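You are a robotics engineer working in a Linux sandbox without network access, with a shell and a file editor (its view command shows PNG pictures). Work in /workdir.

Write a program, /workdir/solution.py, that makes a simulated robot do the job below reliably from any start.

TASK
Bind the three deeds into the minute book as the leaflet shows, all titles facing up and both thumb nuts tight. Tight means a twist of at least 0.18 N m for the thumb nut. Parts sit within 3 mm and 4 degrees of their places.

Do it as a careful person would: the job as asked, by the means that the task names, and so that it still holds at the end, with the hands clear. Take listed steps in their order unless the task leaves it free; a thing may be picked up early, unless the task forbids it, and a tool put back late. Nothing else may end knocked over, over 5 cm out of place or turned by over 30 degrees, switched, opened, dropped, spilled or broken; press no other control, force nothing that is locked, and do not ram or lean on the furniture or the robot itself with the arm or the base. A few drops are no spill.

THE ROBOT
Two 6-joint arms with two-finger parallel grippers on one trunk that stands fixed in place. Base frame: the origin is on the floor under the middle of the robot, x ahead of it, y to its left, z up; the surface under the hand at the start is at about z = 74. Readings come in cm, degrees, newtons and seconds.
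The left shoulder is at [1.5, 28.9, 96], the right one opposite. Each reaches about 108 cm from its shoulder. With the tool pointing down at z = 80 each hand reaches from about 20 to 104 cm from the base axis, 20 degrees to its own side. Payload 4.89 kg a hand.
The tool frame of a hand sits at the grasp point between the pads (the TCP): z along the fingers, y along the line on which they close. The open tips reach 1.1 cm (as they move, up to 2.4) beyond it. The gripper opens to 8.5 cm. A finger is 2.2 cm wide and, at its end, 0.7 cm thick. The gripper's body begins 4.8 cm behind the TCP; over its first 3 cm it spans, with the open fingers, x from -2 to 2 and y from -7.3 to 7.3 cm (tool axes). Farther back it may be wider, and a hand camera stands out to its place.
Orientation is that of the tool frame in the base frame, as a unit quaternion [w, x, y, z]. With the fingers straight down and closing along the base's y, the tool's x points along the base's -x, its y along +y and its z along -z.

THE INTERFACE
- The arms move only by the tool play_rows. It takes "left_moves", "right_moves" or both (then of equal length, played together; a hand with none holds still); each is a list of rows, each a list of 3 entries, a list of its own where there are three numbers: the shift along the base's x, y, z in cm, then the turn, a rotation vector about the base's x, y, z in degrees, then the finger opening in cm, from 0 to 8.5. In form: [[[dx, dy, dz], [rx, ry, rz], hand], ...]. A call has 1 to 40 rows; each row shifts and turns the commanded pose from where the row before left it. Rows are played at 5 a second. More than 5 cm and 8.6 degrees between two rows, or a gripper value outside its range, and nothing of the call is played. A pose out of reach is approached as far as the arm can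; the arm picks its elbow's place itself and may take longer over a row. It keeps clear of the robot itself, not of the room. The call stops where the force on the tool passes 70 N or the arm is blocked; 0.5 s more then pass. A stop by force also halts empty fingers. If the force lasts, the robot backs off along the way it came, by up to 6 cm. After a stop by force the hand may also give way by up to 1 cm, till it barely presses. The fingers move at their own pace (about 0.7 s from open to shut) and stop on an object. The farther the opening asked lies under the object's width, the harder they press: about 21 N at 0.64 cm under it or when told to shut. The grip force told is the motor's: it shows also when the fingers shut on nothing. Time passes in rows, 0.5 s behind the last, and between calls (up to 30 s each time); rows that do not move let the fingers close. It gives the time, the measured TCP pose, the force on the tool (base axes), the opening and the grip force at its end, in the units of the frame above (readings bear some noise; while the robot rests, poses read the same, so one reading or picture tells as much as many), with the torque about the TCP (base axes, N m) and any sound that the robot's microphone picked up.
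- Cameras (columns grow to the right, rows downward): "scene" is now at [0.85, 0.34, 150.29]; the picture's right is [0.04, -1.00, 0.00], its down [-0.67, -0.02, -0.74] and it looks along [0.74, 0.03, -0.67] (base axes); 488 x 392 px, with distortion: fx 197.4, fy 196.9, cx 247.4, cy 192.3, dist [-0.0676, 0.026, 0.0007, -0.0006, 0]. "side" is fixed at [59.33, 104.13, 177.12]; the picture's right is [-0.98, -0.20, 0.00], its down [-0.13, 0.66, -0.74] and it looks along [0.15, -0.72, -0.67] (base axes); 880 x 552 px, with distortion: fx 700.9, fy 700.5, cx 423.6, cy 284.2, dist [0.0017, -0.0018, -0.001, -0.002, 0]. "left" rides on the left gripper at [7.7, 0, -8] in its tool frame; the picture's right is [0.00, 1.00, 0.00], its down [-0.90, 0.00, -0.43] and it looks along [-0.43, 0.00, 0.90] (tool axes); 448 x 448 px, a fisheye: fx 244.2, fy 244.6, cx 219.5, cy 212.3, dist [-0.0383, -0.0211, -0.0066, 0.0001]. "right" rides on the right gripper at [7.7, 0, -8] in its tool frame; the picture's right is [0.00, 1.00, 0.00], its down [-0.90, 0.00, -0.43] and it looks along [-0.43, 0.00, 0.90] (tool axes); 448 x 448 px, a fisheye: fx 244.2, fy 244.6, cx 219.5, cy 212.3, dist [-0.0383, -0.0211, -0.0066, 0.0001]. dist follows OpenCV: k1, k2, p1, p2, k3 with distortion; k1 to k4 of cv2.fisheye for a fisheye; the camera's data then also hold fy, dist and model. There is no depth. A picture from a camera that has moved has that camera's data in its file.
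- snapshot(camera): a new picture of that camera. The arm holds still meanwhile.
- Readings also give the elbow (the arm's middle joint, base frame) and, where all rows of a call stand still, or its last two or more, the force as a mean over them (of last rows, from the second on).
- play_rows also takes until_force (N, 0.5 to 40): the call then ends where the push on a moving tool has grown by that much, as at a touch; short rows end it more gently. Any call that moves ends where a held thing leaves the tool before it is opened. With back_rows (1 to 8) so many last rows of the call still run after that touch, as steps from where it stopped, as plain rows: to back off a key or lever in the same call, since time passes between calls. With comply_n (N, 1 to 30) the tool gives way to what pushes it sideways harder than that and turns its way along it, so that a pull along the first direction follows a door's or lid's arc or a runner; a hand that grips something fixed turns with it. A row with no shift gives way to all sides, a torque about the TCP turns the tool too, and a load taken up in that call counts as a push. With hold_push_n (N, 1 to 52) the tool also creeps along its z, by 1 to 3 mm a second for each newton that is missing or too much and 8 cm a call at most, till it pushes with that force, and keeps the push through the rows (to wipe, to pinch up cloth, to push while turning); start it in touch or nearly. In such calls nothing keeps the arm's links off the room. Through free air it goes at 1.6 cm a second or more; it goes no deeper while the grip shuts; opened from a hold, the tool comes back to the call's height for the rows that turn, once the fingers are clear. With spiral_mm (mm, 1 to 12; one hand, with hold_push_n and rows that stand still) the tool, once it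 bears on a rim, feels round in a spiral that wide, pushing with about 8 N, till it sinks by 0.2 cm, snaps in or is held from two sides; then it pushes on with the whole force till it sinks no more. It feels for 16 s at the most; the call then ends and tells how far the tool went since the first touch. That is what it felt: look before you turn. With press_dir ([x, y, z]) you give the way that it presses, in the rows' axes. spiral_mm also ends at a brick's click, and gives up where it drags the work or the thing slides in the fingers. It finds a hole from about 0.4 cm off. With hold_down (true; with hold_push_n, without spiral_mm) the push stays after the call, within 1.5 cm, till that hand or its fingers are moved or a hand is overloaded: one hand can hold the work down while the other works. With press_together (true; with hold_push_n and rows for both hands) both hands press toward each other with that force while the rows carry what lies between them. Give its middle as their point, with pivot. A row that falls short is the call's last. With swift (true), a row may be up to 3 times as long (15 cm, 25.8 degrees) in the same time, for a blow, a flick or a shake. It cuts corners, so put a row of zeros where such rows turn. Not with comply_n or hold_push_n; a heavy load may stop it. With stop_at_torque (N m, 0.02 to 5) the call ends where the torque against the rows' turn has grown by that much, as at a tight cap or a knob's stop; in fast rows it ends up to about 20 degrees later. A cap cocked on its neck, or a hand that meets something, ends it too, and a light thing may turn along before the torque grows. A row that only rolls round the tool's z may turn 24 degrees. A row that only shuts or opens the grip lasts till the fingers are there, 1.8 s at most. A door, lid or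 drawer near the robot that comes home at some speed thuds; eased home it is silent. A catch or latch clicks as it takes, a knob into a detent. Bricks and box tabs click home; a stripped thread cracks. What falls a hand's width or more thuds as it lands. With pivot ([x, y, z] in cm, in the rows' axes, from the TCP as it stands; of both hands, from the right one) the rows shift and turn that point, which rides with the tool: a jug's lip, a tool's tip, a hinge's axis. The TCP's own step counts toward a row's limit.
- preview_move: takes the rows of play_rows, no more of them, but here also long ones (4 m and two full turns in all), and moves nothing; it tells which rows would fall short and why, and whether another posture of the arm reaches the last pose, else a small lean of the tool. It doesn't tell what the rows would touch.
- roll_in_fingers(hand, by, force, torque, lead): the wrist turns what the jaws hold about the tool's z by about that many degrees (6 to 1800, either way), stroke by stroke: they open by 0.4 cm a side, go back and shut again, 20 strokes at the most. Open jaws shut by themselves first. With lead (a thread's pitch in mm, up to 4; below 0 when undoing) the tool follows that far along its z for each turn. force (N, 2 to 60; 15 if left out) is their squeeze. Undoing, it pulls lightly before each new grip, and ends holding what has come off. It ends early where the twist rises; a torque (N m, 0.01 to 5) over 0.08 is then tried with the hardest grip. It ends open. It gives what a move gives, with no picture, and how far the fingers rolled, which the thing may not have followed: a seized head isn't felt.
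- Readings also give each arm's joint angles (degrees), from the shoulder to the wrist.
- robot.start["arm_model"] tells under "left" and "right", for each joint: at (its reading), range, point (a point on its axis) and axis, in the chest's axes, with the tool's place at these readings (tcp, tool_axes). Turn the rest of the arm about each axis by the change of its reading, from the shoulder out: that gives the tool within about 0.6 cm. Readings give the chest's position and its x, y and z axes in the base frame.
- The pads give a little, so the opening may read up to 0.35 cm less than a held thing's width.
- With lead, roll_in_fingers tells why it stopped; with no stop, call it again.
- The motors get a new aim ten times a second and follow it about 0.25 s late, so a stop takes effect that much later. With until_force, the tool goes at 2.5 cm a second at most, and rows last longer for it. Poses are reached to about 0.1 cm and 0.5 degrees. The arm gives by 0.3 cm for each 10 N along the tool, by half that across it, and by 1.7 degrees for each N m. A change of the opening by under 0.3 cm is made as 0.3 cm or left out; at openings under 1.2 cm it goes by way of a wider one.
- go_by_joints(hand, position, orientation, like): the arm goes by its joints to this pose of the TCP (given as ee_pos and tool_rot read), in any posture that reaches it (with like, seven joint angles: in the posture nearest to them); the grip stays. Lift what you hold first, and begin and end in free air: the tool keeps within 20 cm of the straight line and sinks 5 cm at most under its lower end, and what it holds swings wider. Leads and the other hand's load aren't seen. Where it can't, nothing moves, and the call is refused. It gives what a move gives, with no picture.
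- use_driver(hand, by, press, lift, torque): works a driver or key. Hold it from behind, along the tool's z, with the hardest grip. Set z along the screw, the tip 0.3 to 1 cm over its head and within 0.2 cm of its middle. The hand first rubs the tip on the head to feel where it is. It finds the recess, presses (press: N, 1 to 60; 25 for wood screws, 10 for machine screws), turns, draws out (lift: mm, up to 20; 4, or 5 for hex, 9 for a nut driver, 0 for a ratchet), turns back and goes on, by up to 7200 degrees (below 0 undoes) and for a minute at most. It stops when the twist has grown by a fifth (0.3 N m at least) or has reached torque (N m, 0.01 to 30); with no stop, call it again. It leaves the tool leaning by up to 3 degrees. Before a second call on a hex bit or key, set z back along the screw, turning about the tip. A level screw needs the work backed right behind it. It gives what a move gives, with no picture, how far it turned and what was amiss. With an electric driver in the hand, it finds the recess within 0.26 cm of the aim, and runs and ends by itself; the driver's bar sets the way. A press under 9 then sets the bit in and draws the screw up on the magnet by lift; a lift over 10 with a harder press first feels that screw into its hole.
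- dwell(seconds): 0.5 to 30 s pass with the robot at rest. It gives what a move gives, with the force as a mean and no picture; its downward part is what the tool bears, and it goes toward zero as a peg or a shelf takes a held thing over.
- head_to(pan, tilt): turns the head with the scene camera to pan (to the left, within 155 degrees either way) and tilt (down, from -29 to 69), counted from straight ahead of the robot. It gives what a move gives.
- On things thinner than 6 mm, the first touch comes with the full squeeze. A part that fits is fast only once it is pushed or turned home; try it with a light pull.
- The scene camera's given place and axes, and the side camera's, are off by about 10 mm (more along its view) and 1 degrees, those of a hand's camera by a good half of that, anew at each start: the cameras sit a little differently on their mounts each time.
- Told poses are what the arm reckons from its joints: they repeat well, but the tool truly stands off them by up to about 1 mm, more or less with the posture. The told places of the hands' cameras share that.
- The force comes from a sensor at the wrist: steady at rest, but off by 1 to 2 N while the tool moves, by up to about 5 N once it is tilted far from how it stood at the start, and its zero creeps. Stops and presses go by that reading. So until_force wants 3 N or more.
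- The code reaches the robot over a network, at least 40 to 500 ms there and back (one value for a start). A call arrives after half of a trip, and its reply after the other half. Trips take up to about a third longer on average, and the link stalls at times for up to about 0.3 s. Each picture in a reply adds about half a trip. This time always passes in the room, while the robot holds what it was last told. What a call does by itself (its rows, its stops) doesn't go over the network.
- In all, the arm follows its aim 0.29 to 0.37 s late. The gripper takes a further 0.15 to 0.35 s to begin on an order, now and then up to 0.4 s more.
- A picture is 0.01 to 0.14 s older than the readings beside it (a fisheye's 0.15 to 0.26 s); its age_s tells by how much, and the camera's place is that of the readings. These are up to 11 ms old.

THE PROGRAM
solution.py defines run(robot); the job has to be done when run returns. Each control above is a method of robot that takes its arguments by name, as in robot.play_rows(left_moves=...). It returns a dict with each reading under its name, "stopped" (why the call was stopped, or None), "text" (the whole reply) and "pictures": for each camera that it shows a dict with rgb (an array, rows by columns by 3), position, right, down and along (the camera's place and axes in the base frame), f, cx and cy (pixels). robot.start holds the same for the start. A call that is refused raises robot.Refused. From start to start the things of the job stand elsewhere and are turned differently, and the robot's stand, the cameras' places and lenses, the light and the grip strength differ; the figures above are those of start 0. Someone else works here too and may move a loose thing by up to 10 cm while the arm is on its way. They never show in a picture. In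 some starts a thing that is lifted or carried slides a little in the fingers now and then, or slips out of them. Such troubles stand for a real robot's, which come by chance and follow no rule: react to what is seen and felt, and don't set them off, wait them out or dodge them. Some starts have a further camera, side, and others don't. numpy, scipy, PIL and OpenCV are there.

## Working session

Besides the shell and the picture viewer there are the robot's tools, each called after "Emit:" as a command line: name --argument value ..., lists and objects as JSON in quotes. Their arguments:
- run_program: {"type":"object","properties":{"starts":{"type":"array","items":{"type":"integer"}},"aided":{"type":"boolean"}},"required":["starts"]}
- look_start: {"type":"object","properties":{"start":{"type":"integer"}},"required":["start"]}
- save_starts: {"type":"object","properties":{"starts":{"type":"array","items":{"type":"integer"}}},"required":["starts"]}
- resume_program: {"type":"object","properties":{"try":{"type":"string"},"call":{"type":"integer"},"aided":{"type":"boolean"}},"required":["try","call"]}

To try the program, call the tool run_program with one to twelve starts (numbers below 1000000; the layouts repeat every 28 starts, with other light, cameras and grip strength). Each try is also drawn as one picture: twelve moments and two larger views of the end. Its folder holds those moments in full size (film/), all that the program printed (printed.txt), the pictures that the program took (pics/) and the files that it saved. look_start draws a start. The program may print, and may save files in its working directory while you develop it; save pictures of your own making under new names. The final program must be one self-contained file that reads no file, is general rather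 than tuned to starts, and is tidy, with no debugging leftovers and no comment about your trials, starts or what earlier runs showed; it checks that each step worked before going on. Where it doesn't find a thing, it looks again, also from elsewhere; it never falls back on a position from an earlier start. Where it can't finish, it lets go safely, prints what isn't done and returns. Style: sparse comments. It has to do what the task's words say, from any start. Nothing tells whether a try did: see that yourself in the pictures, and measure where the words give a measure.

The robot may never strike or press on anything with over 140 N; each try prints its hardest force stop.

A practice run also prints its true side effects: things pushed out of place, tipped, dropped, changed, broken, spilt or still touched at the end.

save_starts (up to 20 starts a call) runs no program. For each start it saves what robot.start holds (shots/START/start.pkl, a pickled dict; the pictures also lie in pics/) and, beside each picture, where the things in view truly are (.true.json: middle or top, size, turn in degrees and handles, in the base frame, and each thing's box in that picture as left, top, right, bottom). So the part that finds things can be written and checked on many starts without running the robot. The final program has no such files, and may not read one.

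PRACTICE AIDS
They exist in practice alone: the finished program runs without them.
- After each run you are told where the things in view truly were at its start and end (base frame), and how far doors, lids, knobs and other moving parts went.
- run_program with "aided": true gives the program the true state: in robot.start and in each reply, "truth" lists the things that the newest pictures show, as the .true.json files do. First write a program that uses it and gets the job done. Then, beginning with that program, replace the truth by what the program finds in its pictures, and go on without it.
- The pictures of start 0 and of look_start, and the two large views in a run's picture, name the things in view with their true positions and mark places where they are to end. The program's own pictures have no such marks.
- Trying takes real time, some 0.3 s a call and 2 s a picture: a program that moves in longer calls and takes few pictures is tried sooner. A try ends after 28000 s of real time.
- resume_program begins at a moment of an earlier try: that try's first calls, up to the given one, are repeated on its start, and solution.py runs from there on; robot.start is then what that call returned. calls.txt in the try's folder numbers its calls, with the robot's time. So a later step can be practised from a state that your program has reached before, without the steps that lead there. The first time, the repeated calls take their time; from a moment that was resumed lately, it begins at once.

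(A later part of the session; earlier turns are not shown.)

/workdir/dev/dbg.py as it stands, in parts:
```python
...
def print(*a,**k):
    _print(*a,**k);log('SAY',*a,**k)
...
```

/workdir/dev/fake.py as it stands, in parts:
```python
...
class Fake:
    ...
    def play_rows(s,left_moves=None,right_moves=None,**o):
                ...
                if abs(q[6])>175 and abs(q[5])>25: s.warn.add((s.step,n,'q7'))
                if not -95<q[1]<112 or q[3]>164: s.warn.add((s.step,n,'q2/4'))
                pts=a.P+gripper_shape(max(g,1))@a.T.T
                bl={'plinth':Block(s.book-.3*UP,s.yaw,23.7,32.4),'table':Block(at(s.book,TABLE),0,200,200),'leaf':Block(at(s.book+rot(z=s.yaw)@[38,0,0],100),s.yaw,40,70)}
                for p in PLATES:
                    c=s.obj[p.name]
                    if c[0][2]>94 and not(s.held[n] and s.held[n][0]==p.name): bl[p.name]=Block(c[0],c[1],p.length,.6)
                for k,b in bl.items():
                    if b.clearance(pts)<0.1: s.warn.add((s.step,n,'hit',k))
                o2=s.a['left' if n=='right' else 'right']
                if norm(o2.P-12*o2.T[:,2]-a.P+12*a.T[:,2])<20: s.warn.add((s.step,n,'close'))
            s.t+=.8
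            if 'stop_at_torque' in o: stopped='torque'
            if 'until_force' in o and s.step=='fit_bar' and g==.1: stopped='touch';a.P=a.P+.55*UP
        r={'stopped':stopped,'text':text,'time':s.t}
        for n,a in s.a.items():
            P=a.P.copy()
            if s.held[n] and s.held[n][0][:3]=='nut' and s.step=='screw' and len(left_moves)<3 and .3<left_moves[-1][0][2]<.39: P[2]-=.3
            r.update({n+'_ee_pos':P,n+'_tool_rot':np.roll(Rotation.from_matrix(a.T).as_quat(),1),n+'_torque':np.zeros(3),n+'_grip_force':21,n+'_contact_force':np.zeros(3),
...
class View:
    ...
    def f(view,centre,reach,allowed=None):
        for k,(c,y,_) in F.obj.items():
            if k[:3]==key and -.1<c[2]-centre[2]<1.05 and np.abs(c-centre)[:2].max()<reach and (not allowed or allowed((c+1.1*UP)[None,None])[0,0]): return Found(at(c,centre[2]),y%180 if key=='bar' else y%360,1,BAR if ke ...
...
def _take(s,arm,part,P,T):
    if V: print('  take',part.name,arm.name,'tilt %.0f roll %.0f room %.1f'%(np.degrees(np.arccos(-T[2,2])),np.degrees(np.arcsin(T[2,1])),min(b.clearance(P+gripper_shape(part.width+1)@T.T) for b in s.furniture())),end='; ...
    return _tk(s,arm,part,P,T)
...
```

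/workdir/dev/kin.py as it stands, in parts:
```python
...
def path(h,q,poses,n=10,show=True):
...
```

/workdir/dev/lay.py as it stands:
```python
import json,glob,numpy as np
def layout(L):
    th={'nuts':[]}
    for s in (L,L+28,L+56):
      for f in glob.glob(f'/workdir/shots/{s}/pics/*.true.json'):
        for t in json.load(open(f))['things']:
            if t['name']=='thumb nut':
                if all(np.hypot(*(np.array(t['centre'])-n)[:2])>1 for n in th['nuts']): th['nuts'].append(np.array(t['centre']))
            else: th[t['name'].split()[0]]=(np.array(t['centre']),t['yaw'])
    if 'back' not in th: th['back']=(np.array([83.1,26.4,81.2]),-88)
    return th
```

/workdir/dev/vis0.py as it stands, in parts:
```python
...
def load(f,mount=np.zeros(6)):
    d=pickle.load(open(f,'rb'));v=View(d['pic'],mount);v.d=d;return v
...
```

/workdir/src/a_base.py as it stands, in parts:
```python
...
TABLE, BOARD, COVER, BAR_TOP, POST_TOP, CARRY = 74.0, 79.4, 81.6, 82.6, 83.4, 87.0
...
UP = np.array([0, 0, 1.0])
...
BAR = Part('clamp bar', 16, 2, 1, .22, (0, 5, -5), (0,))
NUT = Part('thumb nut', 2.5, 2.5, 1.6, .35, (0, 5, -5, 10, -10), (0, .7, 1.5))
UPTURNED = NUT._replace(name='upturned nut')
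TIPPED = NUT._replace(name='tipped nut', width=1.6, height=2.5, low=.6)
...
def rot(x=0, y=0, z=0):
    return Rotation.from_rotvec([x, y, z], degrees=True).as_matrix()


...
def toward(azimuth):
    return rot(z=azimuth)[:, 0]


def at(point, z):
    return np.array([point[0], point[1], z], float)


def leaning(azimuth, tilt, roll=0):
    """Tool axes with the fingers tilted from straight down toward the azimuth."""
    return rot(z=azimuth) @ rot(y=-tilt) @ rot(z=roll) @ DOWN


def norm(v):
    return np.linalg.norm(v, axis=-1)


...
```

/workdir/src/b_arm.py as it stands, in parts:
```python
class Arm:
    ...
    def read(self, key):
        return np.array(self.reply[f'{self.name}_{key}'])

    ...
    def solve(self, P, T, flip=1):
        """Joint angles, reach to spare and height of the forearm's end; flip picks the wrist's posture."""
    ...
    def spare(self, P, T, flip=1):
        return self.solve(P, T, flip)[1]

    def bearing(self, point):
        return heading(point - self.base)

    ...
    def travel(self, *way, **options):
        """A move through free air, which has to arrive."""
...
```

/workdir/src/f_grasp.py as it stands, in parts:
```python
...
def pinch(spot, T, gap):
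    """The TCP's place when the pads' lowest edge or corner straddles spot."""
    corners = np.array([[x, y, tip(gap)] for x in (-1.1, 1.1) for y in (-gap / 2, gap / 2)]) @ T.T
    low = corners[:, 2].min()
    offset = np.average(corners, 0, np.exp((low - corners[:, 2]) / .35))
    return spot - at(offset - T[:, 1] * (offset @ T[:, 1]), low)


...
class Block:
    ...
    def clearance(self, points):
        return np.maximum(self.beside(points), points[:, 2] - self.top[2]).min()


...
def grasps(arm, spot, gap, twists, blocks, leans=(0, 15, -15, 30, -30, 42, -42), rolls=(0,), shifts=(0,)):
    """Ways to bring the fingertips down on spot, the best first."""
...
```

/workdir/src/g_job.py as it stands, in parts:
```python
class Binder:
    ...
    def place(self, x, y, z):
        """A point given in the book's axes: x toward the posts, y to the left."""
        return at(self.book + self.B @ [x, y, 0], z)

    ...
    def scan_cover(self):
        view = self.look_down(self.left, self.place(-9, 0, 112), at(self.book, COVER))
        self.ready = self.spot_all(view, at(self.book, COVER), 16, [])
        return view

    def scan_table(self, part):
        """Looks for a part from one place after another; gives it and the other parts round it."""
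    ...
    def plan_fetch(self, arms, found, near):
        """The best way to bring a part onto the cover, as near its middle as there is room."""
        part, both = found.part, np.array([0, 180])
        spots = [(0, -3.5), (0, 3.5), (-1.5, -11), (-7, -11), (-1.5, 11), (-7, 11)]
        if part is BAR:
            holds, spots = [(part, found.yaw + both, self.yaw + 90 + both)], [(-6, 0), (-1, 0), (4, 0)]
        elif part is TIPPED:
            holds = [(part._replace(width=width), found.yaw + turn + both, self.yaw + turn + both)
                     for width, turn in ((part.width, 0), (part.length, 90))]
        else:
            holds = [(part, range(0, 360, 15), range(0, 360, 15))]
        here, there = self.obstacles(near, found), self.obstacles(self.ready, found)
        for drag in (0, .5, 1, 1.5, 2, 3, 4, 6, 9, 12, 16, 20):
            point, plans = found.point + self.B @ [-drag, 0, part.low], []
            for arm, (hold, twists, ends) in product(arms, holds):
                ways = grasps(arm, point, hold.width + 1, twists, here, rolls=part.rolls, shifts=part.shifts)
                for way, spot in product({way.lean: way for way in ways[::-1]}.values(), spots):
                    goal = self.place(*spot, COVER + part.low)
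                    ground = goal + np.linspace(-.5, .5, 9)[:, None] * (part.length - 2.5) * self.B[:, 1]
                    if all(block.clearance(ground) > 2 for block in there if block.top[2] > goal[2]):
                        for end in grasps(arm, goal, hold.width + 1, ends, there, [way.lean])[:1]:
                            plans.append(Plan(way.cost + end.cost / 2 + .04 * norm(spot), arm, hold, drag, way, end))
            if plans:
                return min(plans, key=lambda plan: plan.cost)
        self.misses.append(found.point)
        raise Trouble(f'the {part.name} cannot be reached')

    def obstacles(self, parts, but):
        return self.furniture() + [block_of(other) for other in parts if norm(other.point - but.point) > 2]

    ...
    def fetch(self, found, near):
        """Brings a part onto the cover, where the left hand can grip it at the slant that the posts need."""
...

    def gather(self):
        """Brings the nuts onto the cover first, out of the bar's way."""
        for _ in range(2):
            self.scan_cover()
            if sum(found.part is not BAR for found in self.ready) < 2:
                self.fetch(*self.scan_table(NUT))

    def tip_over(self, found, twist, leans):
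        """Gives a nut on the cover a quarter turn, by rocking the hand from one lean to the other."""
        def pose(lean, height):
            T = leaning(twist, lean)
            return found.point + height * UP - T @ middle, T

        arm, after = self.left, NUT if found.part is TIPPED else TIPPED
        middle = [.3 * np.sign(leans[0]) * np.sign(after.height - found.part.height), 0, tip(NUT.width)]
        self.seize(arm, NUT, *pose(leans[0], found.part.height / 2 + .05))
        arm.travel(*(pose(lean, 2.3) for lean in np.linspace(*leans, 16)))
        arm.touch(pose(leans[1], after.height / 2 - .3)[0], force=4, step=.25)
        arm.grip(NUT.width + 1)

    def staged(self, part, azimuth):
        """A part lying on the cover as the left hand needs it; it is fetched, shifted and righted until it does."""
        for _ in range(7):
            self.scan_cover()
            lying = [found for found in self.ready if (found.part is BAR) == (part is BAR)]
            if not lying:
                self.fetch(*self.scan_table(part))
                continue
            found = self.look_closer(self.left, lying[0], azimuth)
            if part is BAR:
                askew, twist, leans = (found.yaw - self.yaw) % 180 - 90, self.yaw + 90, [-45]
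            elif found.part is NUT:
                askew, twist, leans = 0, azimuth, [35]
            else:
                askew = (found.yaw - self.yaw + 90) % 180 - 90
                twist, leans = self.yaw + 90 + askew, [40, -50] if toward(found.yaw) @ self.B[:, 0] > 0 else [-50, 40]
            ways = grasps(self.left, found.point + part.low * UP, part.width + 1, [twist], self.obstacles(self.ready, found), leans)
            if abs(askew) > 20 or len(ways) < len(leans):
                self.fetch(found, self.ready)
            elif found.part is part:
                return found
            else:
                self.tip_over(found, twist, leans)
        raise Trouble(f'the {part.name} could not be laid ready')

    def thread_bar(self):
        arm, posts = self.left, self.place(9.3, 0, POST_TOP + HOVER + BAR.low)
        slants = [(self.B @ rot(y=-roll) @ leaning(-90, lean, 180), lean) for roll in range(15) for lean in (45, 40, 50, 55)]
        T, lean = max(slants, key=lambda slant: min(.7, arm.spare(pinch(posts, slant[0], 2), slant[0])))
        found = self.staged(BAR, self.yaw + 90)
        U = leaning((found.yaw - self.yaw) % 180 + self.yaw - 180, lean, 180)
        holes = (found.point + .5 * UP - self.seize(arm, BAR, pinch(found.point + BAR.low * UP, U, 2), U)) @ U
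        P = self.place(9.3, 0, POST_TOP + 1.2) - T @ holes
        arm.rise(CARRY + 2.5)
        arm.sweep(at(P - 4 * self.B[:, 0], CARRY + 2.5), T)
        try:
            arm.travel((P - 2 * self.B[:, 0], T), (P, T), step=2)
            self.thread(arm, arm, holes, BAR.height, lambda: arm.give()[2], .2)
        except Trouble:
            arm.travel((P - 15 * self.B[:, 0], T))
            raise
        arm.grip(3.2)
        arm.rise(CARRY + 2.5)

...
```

```bash
cd /workdir && cat dev/e23.py | cut -c1-200; cat > /tmp/t.py <<'E'
import sys
sys.argv=['x','0','0']
src=open('/workdir/dev/fake.py').read().split("V=len(sys.argv)")[0]
exec(src);V=False
for L in range(28):
    F=Fake(L);j=Binder(F);j.book,j.yaw,j.B=F.book,F.yaw,rot(z=F.yaw)
    print(L,F.book[:2],F.yaw,end=' | ')
    for y in(-3.5,3.5):
      for lean in(-50,40):
        T=leaning(j.yaw+90,lean);P=pinch(j.place(0,y,COVER+.35),T,3.5);q,sp,h=j.left.solve(P,T)
        print('q5 %4.0f q6 %4.0f sp %4.1f %4.1f'%(q[5],q[6],sp,j.left.spare(at(P,CARRY+2.5),T)),end=' | ')
    print()
E
python3 /tmp/t.py
```

```text
def run(robot):
    job = Binder(robot)
    job.attempt(job.survey)
    for plate in PLATES: job.attempt(job.lay, plate)
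    job.attempt(job.fetch, NUT)
    arm = job.left
    rng = np.random.default_rng(int(abs(job.book[0] * 1000)))
    def nut(near):
        return np.array(min((t['centre'] for t in NUTS), key=lambda c: norm(np.array(c) - near)), float)
    def close(c, twist=None, a=arm):
        job.look_down(a, at(c, 98), at(c, c[2] - 1), job.yaw if twist is None else twist, 3.5)
        return nut(c)
    def carry(c, to, low, width, twist, twist2, lean=0, ground=COVER, a=arm):
        T, U = leaning(twist, lean), leaning(twist2, lean)
        part = NUT._replace(width=width)
        job.take(a, part, pinch(at(c, ground + low), T, width), T)
        P = pinch(to + low * UP, U, width)
        a.sweep(at(P, CARRY + 2.5), U); a.travel((P + 2 * UP, U)); a.touch(P - .3 * UP, force=4, step=.25)
        a.grip(width + .8); a.rise(CARRY + 2.5)
    def tumble(c, tipped, az):
        h0, h1 = (1.25, .8) if tipped else (.8, 1.25)
        def pose(lean, z):
            T = leaning(az, lean)
            return at(c, COVER + z) - T @ [(-.3 if tipped else .3) * -1, 0, tip(2.5)], T
        P, T = pose(-50, h0)
        log('LOWEST', [(p + np.array([[x, 0, tip(2.5)] for x in (-1.1, 1.1)]) @ t.T)[:, 2].min() - COVER for p, t in (pose(-50, h0), pose(40, h1))], [arm.solve(*pose(l, 2)) for l in (-50, 0, 40)])
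        arm.sweep(P + 4 * UP, T, gap=3.5); arm.settle(.1); arm.touch(P)
        arm.grip(0)
        arm.travel(*(pose(l, 2.2) for l in range(-50, 41, 6)))
        arm.touch(pose(40, h1 - .3)[0], force=4, step=.25)
        arm.grip(3.5); arm.rise(CARRY + 2.5)
    job.look_down(arm, job.place(-9, 0, 112), at(job.book, COVER))
    c = close(nut(at(job.book, 90)))
    to = job.place(-4, 3, COVER)
    carry(c, to, .35, 2.5, job.yaw, job.yaw, 15)
    c = close(to + UP)
    for k in range(5):
        try: tumble(c, k % 2, job.yaw + 90)
        except Trouble as t: print('tumble', t); job.let_go(arm)
        job.look_down(arm, job.place(-9, 0, 112), at(job.book, COVER))
        c = close(c, job.yaw + (0 if k < 2 else 90))
    # tipped, axis along the book's y: move it about, held by its faces
    twist, ground = job.yaw, COVER
    racks = job.furniture()[4:]
    rack = max(racks, key=lambda b: b.top[1]); ry = heading(rack.axes[:, 0])
    for to, tw in ((job.place(-5, -4, COVER), job.yaw + 40), (job.place(-17, 14, TABLE), job.yaw + rng.uniform(-20, 20)), (at(rack.top - 5 * rack.axes[:, 0], 75), ry + 90)):
        try: carry(c, to, .6, 1.6, twist, tw, 0, ground)
        except Trouble as t: print('carry', t); job.let_go(arm)
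        twist, ground = tw, to[2]
        c = close(to + UP)
        c = close(c, job.yaw + 80)
        if ground < 80:
            job.look_down(arm, job.place(-17, 20, 122), job.place(-8, 20, 74))
            job.look_down(arm, job.place(-8, 40, 118), job.place(-8, 40, 74))
    arm.park()
0 [86.4  4. ] -5.0 | q5   40 q6   91 sp  8.0  7.5 | q5  126 q6  119 sp -6.0 -6.7 | q5   40 q6   84 sp  8.8  8.3 | q5  127 q6  115 sp -2.3 -3.1 | 
1 [83.2 19.9] 1.0 | q5   40 q6   83 sp 15.5 14.9 | q5  127 q6  116 sp  3.6  2.8 | q5   41 q6   75 sp 15.6 15.0 | q5  128 q6  111 sp  7.1  6.3 | 
2 [79.5 28.6] 1.0 | q5   41 q6   72 sp 19.1 18.4 | q5  128 q6  110 sp 11.1 10.2 | q5   43 q6   65 sp 18.2 17.4 | q5  129 q6  104 sp 14.0 13.2 | 
3 [83.1 16.4] -2.0 | q5   40 q6   82 sp 14.4 13.8 | q5  127 q6  115 sp  2.9  2.1 | q5   41 q6   75 sp 14.5 13.8 | q5  128 q6  110 sp  6.3  5.5 | 
4 [81.3  6.2] -5.0 | q5   40 q6   90 sp 13.5 13.0 | q5  126 q6  120 sp -0.6 -1.4 | q5   40 q6   82 sp 14.2 13.7 | q5  127 q6  115 sp  3.2  2.4 | 
5 [88.9 24.2] 4.0 | q5   40 q6   84 sp 10.8 10.3 | q5  127 q6  115 sp -0.5 -1.2 | q5   41 q6   76 sp 11.0 10.3 | q5  128 q6  110 sp  2.8  2.1 | 
6 [85.3 16.3] -5.0 | q5   41 q6   78 sp 11.2 10.6 | q5  128 q6  111 sp  2.0  1.3 | q5   42 q6   71 sp 10.9 10.2 | q5  129 q6  106 sp  5.0  4.3 | 
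7 [86.5 20.2] -5.0 | q5   41 q6   74 sp 10.2  9.6 | q5  129 q6  108 sp  3.0  2.3 | q5   42 q6   67 sp  9.5  8.8 | q5  129 q6  102 sp  5.7  4.9 | 
8 [79.  29.4] 3.0 | q5   41 q6   74 sp 20.2 19.5 | q5  128 q6  112 sp 11.2 10.3 | q5   43 q6   66 sp 19.5 18.7 | q5  129 q6  106 sp 14.3 13.4 | 
9 [84.1 25.1] -1.0 | q5   41 q6   74 sp 14.0 13.3 | q5  128 q6  110 sp  6.0  5.3 | q5   42 q6   67 sp 13.3 12.6 | q5  129 q6  104 sp  8.9  8.1 | 
10 [83.4 23.6] 1.0 | q5   41 q6   79 sp 15.4 14.8 | q5  128 q6  113 sp  5.3  4.5 | q5   42 q6   71 sp 15.1 14.4 | q5  129 q6  108 sp  8.5  7.7 | 
11 [87.2 13.1] -3.0 | q5   40 q6   85 sp  9.6  9.1 | q5  127 q6  115 sp -2.0 -2.8 | q5   41 q6   77 sp  9.8  9.2 | q5  128 q6  110 sp  1.3  0.6 | 
12 [84.2  1.9] -7.0 | q5   40 q6   91 sp  9.0  8.5 | q5  126 q6  119 sp -4.9 -5.6 | q5   40 q6   83 sp  9.8  9.2 | q5  127 q6  114 sp -1.3 -2.0 | 
13 [82.2 23.6] -2.0 | q5   41 q6   74 sp 15.6 14.9 | q5  128 q6  110 sp  7.4  6.6 | q5   42 q6   67 sp 14.9 14.2 | q5  129 q6  104 sp 10.3  9.5 | 
14 [79.2 19.7] 6.0 | q5   40 q6   90 sp 21.0 20.5 | q5  125 q6  123 sp  5.3  4.4 | q5   40 q6   82 sp 21.9 21.3 | q5  127 q6  117 sp  9.4  8.5 | 
15 [82.8 12.1] 1.0 | q5   40 q6   92 sp 15.0 14.5 | q5  126 q6  122 sp -0.2 -1.0 | q5   40 q6   84 sp 16.0 15.4 | q5  127 q6  117 sp  3.7  2.9 | 
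16 [89.5 17.2] -4.0 | q5   41 q6   79 sp  7.4  6.8 | q5  128 q6  111 sp -1.5 -2.2 | q5   41 q6   72 sp  7.1  6.5 | q5  129 q6  105 sp  1.4  0.7 | 
17 [82.5  3.8] -4.0 | q5   40 q6   94 sp 12.0 11.6 | q5  125 q6  122 sp -3.4 -4.1 | q5   40 q6   86 sp 13.1 12.6 | q5  127 q6  117 sp  0.5 -0.2 | 
18 [86.9 25. ] 3.0 | q5   40 q6   81 sp 12.5 11.9 | q5  128 q6  114 sp  2.1  1.3 | q5   41 q6   73 sp 12.4 11.8 | q5  129 q6  108 sp  5.2  4.5 | 
19 [83.1 26.4] 2 | q5   41 q6   77 sp 16.0 15.3 | q5  128 q6  112 sp  6.5  5.7 | q5   42 q6   69 sp 15.5 14.8 | q5  129 q6  106 sp  9.6  8.8 | 
20 [82.8 23.9] -1.0 | q5   41 q6   75 sp 15.3 14.7 | q5  128 q6  111 sp  6.7  5.9 | q5   42 q6   68 sp 14.8 14.0 | q5  129 q6  105 sp  9.6  8.8 | 
21 [81.1 17.8] 6.0 | q5   40 q6   93 sp 18.9 18.4 | q5  125 q6  123 sp  2.7  1.8 | q5   40 q6   84 sp 20.0 19.4 | q5  126 q6  119 sp  6.8  5.9 | 
22 [87.9 15.9] -5.0 | q5   41 q6   79 sp  8.6  8.0 | q5  128 q6  111 sp -0.4 -1.1 | q5   41 q6   72 sp  8.3  7.6 | q5  129 q6  106 sp  2.5  1.8 | 
23 [83.6 17.7] -1.0 | q5   40 q6   83 sp 14.3 13.7 | q5  127 q6  115 sp  2.8  2.1 | q5   41 q6   75 sp 14.4 13.7 | q5  128 q6  110 sp  6.2  5.4 | 
24 [85.3 11.6] 0.0 | q5   40 q6   91 sp 12.1 11.7 | q5  126 q6  120 sp -2.3 -3.0 | q5   40 q6   83 sp 13.0 12.4 | q5  127 q6  115 sp  1.5  0.7 | 
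25 [83.5  1.6] -6.0 | q5   40 q6   93 sp  9.8  9.4 | q5  126 q6  121 sp -4.9 -5.6 | q5   40 q6   85 sp 10.8 10.3 | q5  127 q6  116 sp -1.1 -1.9 | 
26 [82.3  5.5] -6.0 | q5   40 q6   89 sp 12.1 11.6 | q5  126 q6  119 sp -1.5 -2.2 | q5   40 q6   81 sp 12.7 12.1 | q5  128 q6  114 sp  2.2  1.4 | 
27 [86.7 14.2] 1.0 | q5   40 q6   90 sp 11.4 11.0 | q5  126 q6  119 sp -2.4 -3.1 | q5   40 q6   82 sp 12.2 11.6 | q5  127 q6  114 sp  1.3  0.5 | 
```

```bash
cd /workdir && cat > /tmp/t.py <<'E'
import sys
sys.argv=['x','0','0']
src=open('/workdir/dev/fake.py').read().split("V=len(sys.argv)")[0]
exec(src);V=False
J=[]
for L in range(28):
    F=Fake(L);j=Binder(F);j.book,j.yaw,j.B=F.book,F.yaw,rot(z=F.yaw);J.append(j)
for x in (1,-6):
  for d in (-5,0,5,10,15):
    o=[]
    for j in J:
      m=[]
      for y in(-3.5,3.5):
        for lean in(-50,40):
          T=leaning(j.left.bearing(j.book)+90+d,lean);P=pinch(j.place(x,y,COVER+.35),T,3.5);q,sp,h=j.left.solve(P,T)
          m.append(j.left.spare(at(P,CARRY+2.5),T))
      o.append(min(m))
    print(x,d,np.sort(o)[:8])
E
python3 /tmp/t.py
```

```text
1 -5 [-3.6 -2.6 -2.2 -1.7 -0.7 -0.6 -0.4 -0.1]
1 0 [-1.5 -0.5 -0.1  0.3  1.3  1.4  1.6  1.9]
1 5 [-2.9 -1.9 -1.5 -0.8 -0.1  0.3  0.3  0.6]
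1 10 [-4.4 -3.4 -3.  -2.3 -1.6 -1.2 -1.2 -0.9]
1 15 [-6.  -4.9 -4.5 -3.8 -3.1 -2.7 -2.7 -2.5]
-6 -5 [3.3 4.3 4.7 5.2 6.2 6.2 6.4 6.8]
-6 0 [4.4 5.4 5.8 7.  7.5 7.5 7.9 8.1]
-6 5 [2.9 3.9 4.2 5.5 5.9 5.9 6.3 6.6]
-6 10 [1.3 2.4 2.7 3.9 4.4 4.4 4.8 5. ]
-6 15 [-0.2  0.8  1.2  2.4  2.9  2.9  3.3  3.5]
```

```bash
cd /workdir && python3 - <<'E'
s=open('src/g_job.py').read()
old=s[s.index("        part, both = found.part, np.array([0, 180])"):s.index("        else:\n            holds = [(part, range(0, 360, 15)")]
new='''        part, both, x = found.part, np.array([0, 180]), -6 if self.barred else 0
        spots = [(x, -3.5), (x, 3.5), (-1.5, -11), (-7, -11), (-1.5, 11), (-7, 11)]
        if part is BAR:
            holds, spots = [(part, found.yaw + both, self.yaw + 90 + both)], [(-7.5, 0), (-1, 0), (4, 0)]
        elif part is TIPPED:
            holds = [(part._replace(width=width), found.yaw + turn + both, self.left.bearing(self.book) + turn + both)
                     for width, turn in ((part.width, 0), (part.length, 90))]
'''
s=s.replace(old,new)
s=s.replace("for way, spot in product({way.lean: way for way in ways[::-1]}.values(), spots):","for way, (rank, spot) in product({way.lean: way for way in ways[::-1]}.values(), enumerate(spots)):")
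s=s.replace("+ .04 * norm(spot), arm","+ .2 * rank, arm")
old=s[s.index("            if part is BAR:\n                askew, twist"):s.index("                self.fetch(found, self.ready)")]
new='''            if part is BAR:
                twist, leans = self.yaw + (found.yaw - self.yaw) % 180, [-45]
            elif found.part is NUT:
                twist, leans = azimuth, [35]
            elif found.part is UPTURNED:
                twist, leans = facing + 90, [-50, 40]
            else:
                twist = facing + (found.yaw + 90 - facing) % 180
                leans = [40, -50] if toward(found.yaw + 90) @ toward(twist) > 0 else [-50, 40]
            ways = grasps(self.left, found.point + part.low * UP, part.width + 1, [twist], self.obstacles(self.ready, found), leans)
            if len(ways) < len(leans) or part is BAR and abs(twist - self.yaw - 90) > 20:
'''
s=s.replace(old,new)
s=s.replace('''and righted until it does."""
''','''and righted until it does."""
        facing = self.left.bearing(self.book)
''')
s=s.replace('''"""The best way to bring a part onto the cover, as near its middle as there is room."""''','''"""The best way to bring a part to a free spot on the cover, after the least dragging."""''')
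open('src/g_job.py','w').write(s)
s=open('dev/fake.py').read()
s=s.replace("np.arccos(-T[2,2])","np.arccos(min(1,-T[2,2]))")
open('dev/fake.py','w').write(s)
E
python3 dev/fake.py 28; python3 dev/fake.py 56;  time (seq 0 83 | xargs -P 2 -n 42 python3 dev/fake.py > /tmp/fake.out 2>&1); grep -c "are bound" /tmp/fake.out; grep -v "are bound\|^== \|\[\]$" /tmp/fake.out | cut -c1-200 | head -40
```

```text
== layout 28 2 nuts
    survey 43s cpu 0.1
    lay yellow deed 67s cpu 0.2
    lay green deed 59s cpu 0.3
    lay blue deed 60s cpu 0.2
    lay red cover 59s cpu 0.2
  take tipped nut left tilt 0 roll 0 room 3.8; put tipped nut [0.  3.5 1.9] -20
  take upturned nut right tilt 15 roll 0 room 1.5; put upturned nut [ 0.  -3.5  1.9] 5
    gather 63s cpu 3.1
  take clamp bar right tilt 0 roll 0 room 1.9;  take clamp bar left tilt 55 roll -0 room 0.3;    fit_bar 86s cpu 0.2
  take tipped nut left tilt 0 roll 0 room 0.6; put tipped nut [-6.  -3.5  1.9] -20
  take thumb nut left tilt 40 roll 0 room 0.5; put thumb nut [-6.  -3.5  1.9] 5
  take thumb nut left tilt 35 roll 0 room 0.4; put thumb nut [ 9.3 -4.   3.2] 5
 put thumb nut [ 9.3 -4.   3.2] 5
 put thumb nut [ 9.3 -4.   3.2] 5
 put thumb nut [ 9.3 -4.   3.2] 5
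 put thumb nut [ 9.3 -4.   3.2] 5
 put thumb nut [ 9.3 -4.   3.2] 5
 put thumb nut [ 9.3 -4.   3.2] 5
 put thumb nut [ 9.3 -4.   3.2] 5
 put thumb nut [ 9.3 -4.   3.2] 5
 put thumb nut [ 9.3 -4.   3.2] 5
    screw 151s cpu 1.4
  take upturned nut left tilt 15 roll 0 room 0.3; put upturned nut [-6.  -3.5  1.9] 5
  take thumb nut left tilt 50 roll 0 room 0.3; put tipped nut [-6.  -3.5  1.9] -200
  take thumb nut left tilt 50 roll 0 room 0.3; put thumb nut [-6.  -3.4  1.9] 5
  take thumb nut left tilt 35 roll 0 room 0.4; put thumb nut [9.3 4.  3.2] 5
 put thumb nut [9.3 4.  3.2] 5
 put thumb nut [9.3 4.  3.2] 5
 put thumb nut [9.3 4.  3.2] 5
 put thumb nut [9.3 4.  3.2] 5
 put thumb nut [9.3 4.  3.2] 5
 put thumb nut [9.3 4.  3.2] 5
 put thumb nut [9.3 4.  3.2] 5
 put thumb nut [9.3 4.  3.2] 5
 put thumb nut [9.3 4.  3.2] 5
    screw 172s cpu 1.7
    withdraw 6s cpu 0.0
The deeds are bound and both nuts are tight.
t 766 calls 342 pics 58 []
== layout 56 2 nuts
    survey 43s cpu 0.1
    lay yellow deed 67s cpu 0.2
    lay green deed 59s cpu 0.3
    lay blue deed 60s cpu 0.2
    lay red cover 59s cpu 0.2
  take upturned nut right tilt 15 roll 0 room 1.5; put upturned nut [ 0.  -3.5  1.9] 5
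    gather 44s cpu 2.0
  take clamp bar right tilt 0 roll 0 room 1.9;  take clamp bar left tilt 55 roll -0 room 0.3;    fit_bar 77s cpu 0.2
  take tipped nut left tilt 0 roll 0 room 0.6; put tipped nut [-6.  -3.5  1.9] -20
  take thumb nut left tilt 40 roll 0 room 0.5; put thumb nut [-6.  -3.5  1.9] 5
  take thumb nut left tilt 35 roll 0 room 0.4; put thumb nut [ 9.3 -4.   3.2] 5
 put thumb nut [ 9.3 -4.   3.2] 5
 put thumb nut [ 9.3 -4.   3.2] 5
 put thumb nut [ 9.3 -4.   3.2] 5
 put thumb nut [ 9.3 -4.   3.2] 5
 put thumb nut [ 9.3 -4.   3.2] 5
 put thumb nut [ 9.3 -4.   3.2] 5
 put thumb nut [ 9.3 -4.   3.2] 5
 put thumb nut [ 9.3 -4.   3.2] 5
 put thumb nut [ 9.3 -4.   3.2] 5
    screw 154s cpu 1.3
  take upturned nut left tilt 15 roll 0 room 0.3; put upturned nut [-6.  -3.5  1.9] 5
  take thumb nut left tilt 50 roll 0 room 0.3; put tipped nut [-6.  -3.5  1.9] -200
  take thumb nut left tilt 50 roll 0 room 0.3; put thumb nut [-6.  -3.4  1.9] 5
  take thumb nut left tilt 35 roll 0 room 0.4; put thumb nut [9.3 4.  3.2] 5
 put thumb nut [9.3 4.  3.2] 5
 put thumb nut [9.3 4.  3.2] 5
 put thumb nut [9.3 4.  3.2] 5
 put thumb nut [9.3 4.  3.2] 5
 put thumb nut [9.3 4.  3.2] 5
 put thumb nut [9.3 4.  3.2] 5
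 put thumb nut [9.3 4.  3.2] 5
 put thumb nut [9.3 4.  3.2] 5
 put thumb nut [9.3 4.  3.2] 5
    screw 172s cpu 1.6
    withdraw 6s cpu 0.0
The deeds are bound and both nuts are tight.
t 741 calls 331 pics 56 []
60
t 717 calls 318 pics 53 [('screw', 'left', 'hit', 'leaf')]
Traceback (most recent call last):
  File "/workdir/dev/fake.py", line 109, in <module>
    print('== layout',L,len(F.th['nuts']),'nuts');run(F);print('t %.0f calls %d pics %d'%(F.t,F.calls,F.pics),sorted(F.warn),flush=True)
                                                  ~~~^^^
  File "<string>", line 1113, in run
  File "/workdir/dev/fake.py", line 97, in _att
    F.step=step.__name__+(' '+a[0].name if a and hasattr(a[0],'name') else '');t=time.process_time();t0=F.t;r=_at(s,step,*a,**k)
                                                                                                              ~~~^^^^^^^^^^^^^^^
  File "<string>", line 1092, in attempt
  File "<string>", line 1075, in screw
  File "<string>", line 1005, in start_nut
  File "<string>", line 961, in staged
  File "<string>", line 913, in fetch
  File "/workdir/dev/fake.py", line 86, in _take
    return _tk(s,arm,part,P,T)
  File "<string>", line 851, in seize
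  File "<string>", line 242, in grip
  File "<string>", line 146, in move
  File "/workdir/dev/fake.py", line 64, in play_rows
    if s.held[n] and s.held[n][0][:3]=='nut' and s.step=='screw' and len(left_moves)<3 and .3<left_moves[-1][0][2]<.39: P[2]-=.3
                                                                     ~~~^^^^^^^^^^^^
TypeError: object of type 'NoneType' has no len()
real	4m4.490s
user	5m48.999s
sys	0m0.170s
```

```bash
cd /workdir && sed -i "s/s.step=='screw' and len(left_moves)<3/s.step=='screw' and left_moves and len(left_moves)<3/" dev/fake.py && grep -B2 "leaf" /tmp/fake.out; time (seq 56 83 | xargs -P 2 -n 14 python3 dev/fake.py > /tmp/fake.out 2>&1); grep -c "are bound" /tmp/fake.out; grep -v "\[\]$" /tmp/fake.out | grep -v "^The deeds" | grep -B1 -v "^== " | cut -c1-200 | head -40
```

```text
== layout 58 2 nuts
 DRAG clamp bar left 1.5;The deeds are bound and both nuts are tight.
t 717 calls 318 pics 53 [('screw', 'left', 'hit', 'leaf')]
23
== layout 71 2 nuts
 DRAG clamp bar left 2.0;The deeds are bound and both nuts are tight.
--
== layout 58 2 nuts
 DRAG clamp bar left 1.5;The deeds are bound and both nuts are tight.
t 717 calls 318 pics 53 [('screw', 'left', 'hit', 'leaf')]
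== layout 72 2 nuts
the clamp bar could not be laid ready; trying again
the clamp bar could not be laid ready; trying again
the clamp bar could not be laid ready; trying again
the clamp bar could not be laid ready; trying again
the clamp bar could not be laid ready; no more tries
Not done: fit the clamp bar, tighten the right nut, tighten the left nut, clear the hands
--
== layout 73 2 nuts
 DRAG clamp bar right 3.5;the clamp bar could not be laid ready; trying again
the clamp bar could not be laid ready; trying again
the clamp bar could not be laid ready; trying again
the clamp bar could not be laid ready; trying again
the clamp bar could not be laid ready; no more tries
Not done: fit the clamp bar, tighten the right nut, tighten the left nut, clear the hands
--
== layout 75 2 nuts
 DRAG clamp bar left 1.0;the clamp bar could not be laid ready; trying again
the clamp bar could not be laid ready; trying again
the clamp bar could not be laid ready; trying again
the clamp bar could not be laid ready; trying again
the clamp bar could not be laid ready; no more tries
Not done: fit the clamp bar, tighten the right nut, tighten the left nut, clear the hands
--
== layout 65 2 nuts
 DRAG clamp bar left 1.5;The deeds are bound and both nuts are tight.
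== layout 78 2 nuts
 DRAG clamp bar left 2.0;The deeds are bound and both nuts are tight.
--
== layout 67 2 nuts
 DRAG clamp bar left 1.0;the clamp bar could not be laid ready; trying again
the clamp bar could not be laid ready; trying again
the clamp bar could not be laid ready; trying again
the clamp bar could not be laid ready; trying again
real	1m18.045s
user	2m28.874s
sys	0m0.163s
```

```bash
cd /workdir && python3 - <<'E'
s=open('src/g_job.py').read()
s=s.replace('''        part, both, x = found.part, np.array([0, 180]), -6 if self.barred else 0
        spots = [(x, -3.5), (x, 3.5), (-1.5, -11), (-7, -11), (-1.5, 11), (-7, 11)]
''','''        part, both = found.part, np.array([0, 180])
        spots = [(-6 if self.barred else 0, y) for y in (-3.5, 3.5, -10.5, 10.5)]
''')
old=s[s.index('    def gather(self):'):s.index('    def tip_over')]
new='''    def gather(self):
        """Brings the nuts to the middle of the cover first, out of the bar's way."""
        for _ in range(4):
            self.scan_cover()
            nuts = [found for found in self.ready if found.part is not BAR]
            astray = [found for found in nuts if abs((found.point - self.book) @ self.B[:, 0]) > 1.5]
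            if astray:
                self.fetch(astray[0], self.ready)
            elif len(nuts) < 2:
                self.fetch(*self.scan_table(NUT))
            else:
                break

'''
s=s.replace(old,new)
s=s.replace("arm.travel((P - 15 * self.B[:, 0], T))","arm.travel((P + 1.5 * UP, T), (P + self.B @ [-16, 0, 1.5], T))")
open('src/g_job.py','w').write(s)
s=open('dev/fake.py').read()
s=s.replace("if b.clearance(pts)<0.1: s.warn.add((s.step,n,'hit',k))","""if b.clearance(pts)<0.1:
                        import traceback;s.warn.add((s.step,n,'hit',k,'/'.join(f.name for f in traceback.extract_stack()[4:-2])))
                        if V: print('HIT',k,b.clearance(pts),(a.P-s.book)@rot(z=s.yaw),a.T[:,2],a.T[:,0])""")
open('dev/fake.py','w').write(s)
E
python3 dev/fake.py 58 | grep -v "^ put thumb" | cut -c1-250; python3 - <<'E'
import sys,json,glob;sys.path.insert(0,'/workdir/dev')
import numpy as np
for L in range(28):
    d=json.load(open(glob.glob(f'/workdir/shots/{L}/pics/*scene*.true.json')[0]))
    th=d if isinstance(d,list) else d.get('things') or d
    if L==0: print([ (t['name'],t.get('size')) for t in th])
    b=[t for t in th if 'back board' in t['name']][0];y=np.radians((b['yaw']+180)%180-90);R=np.array([[np.cos(y),-np.sin(y)],[np.sin(y),np.cos(y)]])
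    print(L,[(t['name'],((np.array(t.get('centre') or t.get('top'))[:2]-b['centre'][:2])@R).round(1).tolist(),round(t['yaw']-np.degrees(y))) for t in th if not any(k in t['name'] for k in('deed','cover','back b','nut','clamp','rack','book','plinth','post'))])
E
```

```text
== layout 58 2 nuts
    survey 46s cpu 0.1
    lay yellow deed 66s cpu 0.2
    lay green deed 59s cpu 0.4
    lay blue deed 62s cpu 0.2
    lay red cover 59s cpu 0.4
  take tipped nut left tilt 0 roll 0 room 0.6; put tipped nut [ 0.  -3.5  1.9] -191
  take upturned nut left tilt 0 roll 0 room 3.5; put upturned nut [0.  3.5 1.9] -1
    gather 49s cpu 2.5
 DRAG clamp bar left 1.5;  take clamp bar left tilt 16 roll -5 room 0.8;  take clamp bar left tilt 45 roll -0 room 0.3;    fit_bar 86s cpu 0.3
  take thumb nut left tilt 50 roll 0 room 0.3; put thumb nut [ 0.  -3.4  1.9] -1
  take thumb nut left tilt 35 roll 0 room 0.4; put thumb nut [ 9.3 -4.   3.2] -1
    screw 131s cpu 0.2
  take thumb nut left tilt 50 roll 0 room 0.3; put tipped nut [0.  3.6 1.9] -191
  take thumb nut left tilt 50 roll 0 room 0.3; put thumb nut [0.  3.6 1.9] -1
  take thumb nut left tilt 35 roll 0 room 0.4; put thumb nut [9.3 4.  3.2] -1
    screw 154s cpu 0.2
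    withdraw 5s cpu 0.0
The deeds are bound and both nuts are tight.
t 716 calls 317 pics 52 []
[('yellow punched deed', [29.7, 21.0, 0.6]), ('green punched deed', [29.7, 21.0, 0.6]), ('blue punched deed', [29.7, 21.0, 0.6]), ('red book cover', [30.7, 22.0, 0.4]), ('clamp bar', [16.0, 2.0, 1.0]), ('thumb nut', [2.5, 2.5, 1.6]), ('thumb nut', [2.5, 2.5, 1.6]), ('back board', [30.7, 22.0, 4.4])]
0 []
1 []
2 []
3 []
4 []
5 []
6 []Traceback (most recent call last):
  File "<stdin>", line 7, in <module>
IndexError: list index out of range
```

```bash
cd /workdir && time (seq 56 111 | xargs -P 2 -n 28 python3 dev/fake.py > /tmp/fake.out 2>&1); grep -c "are bound" /tmp/fake.out; grep -v "\[\]$" /tmp/fake.out | grep -v "The deeds" | grep -B1 -v "^== " | cut -c1-200 | head -40; ls runs | tail -40 | tr '\n' ' '; grep -n "LOOK\|FIND\|STEP" runs/032_start125/log.txt | cut -c1-110 | sed -n 95,150p
```

```text
56
023_start27 024_start1 025_start0 025_start1 025_start15 025_start16 025_start17 025_start18 025_start19 025_start22 025_start27 025_start5 025_start7 025_start8 026_start0 027_start0 028_start0 029_start0 030_start0 031_start0 032_start113 032_start116 032_start117 032_start118 032_start120 032_start121 032_start123 032_start124 032_start125 032_start128 032_start130 032_start139 033_start0 033_start10 033_start118 033_start17 033_start22 033_start24 033_start3 033_start7 246:LOOK v035 right | yellow punched deed [82.2, 23.6, 79.7] y-92.0 t0.0 z[79.4, 80.0]; green punched deed [82
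247:FIND find_nut Found(point=([63.44,  9.66, 74.  ]), yaw=0, score=np.float32(0.8688011)) 0.1s
248:FIND find_nut None 0.0s
249:FIND find_bar None 0.5s
252:LOOK v036 left | yellow punched deed [82.2, 23.6, 79.7] y-92.0 t0.0 z[79.4, 80.0]; green punched deed [82.
253:FIND find_nut Found(point=([63.29,  9.43, 74.  ]), yaw=0, score=np.float32(0.8787242)) 0.0s
254:STEP take left thumb nut t=400
265:STEP fetch clamp bar t=419
267:LOOK v037 left | yellow punched deed [82.2, 23.6, 79.7] y-92.0 t0.0 z[79.4, 80.0]; green punched deed [82.
268:FIND find_bar Found(point=([66.37, 24.17, 74.  ]), yaw=(94.0), score=(0.6134316800790117)) 3.1s
269:FIND find_nut None 0.0s
271:LOOK v038 left | yellow punched deed [82.2, 23.6, 79.7] y-92.0 t0.0 z[79.4, 80.0]; green punched deed [82.
272:FIND find_bar Found(point=([66.4 , 24.53, 74.  ]), yaw=(93.0), score=(1.2158944402518055)) 0.1s
279:LOOK v039 left | yellow punched deed [82.2, 23.6, 79.7] y-92.0 t0.0 z[79.4, 80.0]; green punched deed [82.
280:FIND find_bar Found(point=([65.28, 24.32, 74.  ]), yaw=(95.5), score=(1.1943122894135436)) 0.1s
281:STEP take left clamp bar t=445
292:STEP fit_bar t=467
293:STEP thread_bar t=467
295:LOOK v040 left | yellow punched deed [82.2, 23.6, 79.7] y-92.0 t0.0 z[79.4, 80.0]; green punched deed [82.
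296:FIND find_bar Found(point=([78.09, 23.79, 81.6 ]), yaw=(88.0), score=(1.3191211863361603)) 0.4s
297:FIND find_nut Found(point=([80.02, 12.43, 81.6 ]), yaw=0, score=np.float32(0.97789514)) 0.0s
299:LOOK v041 left | yellow punched deed [82.2, 23.6, 79.7] y-92.0 t0.0 z[79.4, 80.0]; green punched deed [82.
300:FIND find_bar Found(point=([78.28, 23.73, 81.6 ]), yaw=(88.5), score=(1.3974480555281308)) 0.0s
301:STEP take left clamp bar t=474
309:STEP thread left left 1 0.2 t=485
310:LOOK v042 left | yellow punched deed [82.2, 23.6, 79.7] y-92.0 t0.0 z[79.4, 80.0]; green punched deed [82.
311:FIND find_holes [[91.34 19.37 85.03]  [91.69 27.65 85.03]] 0.1s
313:LOOK v043 left | yellow punched deed [82.2, 23.6, 79.7] y-92.0 t0.0 z[79.4, 80.0]; green punched deed [82.
314:FIND find_holes [[91.42 19.05 84.79]  [91.78 27.32 84.79]] 0.0s
316:LOOK v044 left | yellow punched deed [82.2, 23.6, 79.7] y-92.0 t0.0 z[79.4, 80.0]; green punched deed [82.
317:FIND find_holes [[91.26 19.02 84.76]  [91.56 27.31 84.76]] 0.0s
342:STEP screw -4 t=521
344:LOOK v045 left | yellow punched deed [82.2, 23.6, 79.7] y-92.0 t0.0 z[79.4, 80.0]; green punched deed [82.
345:FIND find_nut None 0.0s
346:STEP start_nut -14.963394326311882 t=523
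348:LOOK v046 left | yellow punched deed [82.2, 23.6, 79.7] y-92.0 t0.0 z[79.4, 80.0]; green punched deed [82.
349:FIND find_nut Found(point=([80.39, 12.28, 81.6 ]), yaw=0, score=np.float32(0.97635156)) 0.0s
350:FIND find_nut Found(point=([74.85, 12.57, 81.6 ]), yaw=0, score=np.float32(0.9557824)) 0.0s
351:FIND find_bar None 0.2s
353:LOOK v047 left | yellow punched deed [82.2, 23.6, 79.7] y-92.0 t0.0 z[79.4, 80.0]; green punched deed [82.
354:FIND find_nut Found(point=([80.33, 12.48, 81.6 ]), yaw=0, score=np.float32(0.9402494)) 0.0s
355:STEP take left thumb nut t=527
366:STEP screw -4 t=542
368:LOOK v048 left | yellow punched deed [82.2, 23.6, 79.7] y-92.0 t0.0 z[79.4, 80.0]; green punched deed [82.
369:FIND find_nut None 0.0s
370:STEP start_nut -14.963394326311882 t=546
372:LOOK v049 left | yellow punched deed [82.2, 23.6, 79.7] y-92.0 t0.0 z[79.4, 80.0]; green punched deed [82.
373:FIND find_nut Found(point=([74.84, 12.62, 81.6 ]), yaw=0, score=np.float32(0.95344675)) 0.0s
374:FIND find_nut None 0.0s
375:FIND find_bar None 0.2s
377:LOOK v050 left | yellow punched deed [82.2, 23.6, 79.7] y-92.0 t0.0 z[79.4, 80.0]; green punched deed [82.
378:FIND find_nut Found(point=([74.81, 12.73, 81.6 ]), yaw=0, score=np.float32(0.9171895)) 0.0s
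379:STEP take left thumb nut t=550
401:STEP spin -14.963394326311882 25 t=595
411:STEP spin -14.963394326311882 4 t=654
428:STEP wring -14.963394326311882 t=684
real	2m13.868s
user	4m22.485s
sys	0m0.143s
```

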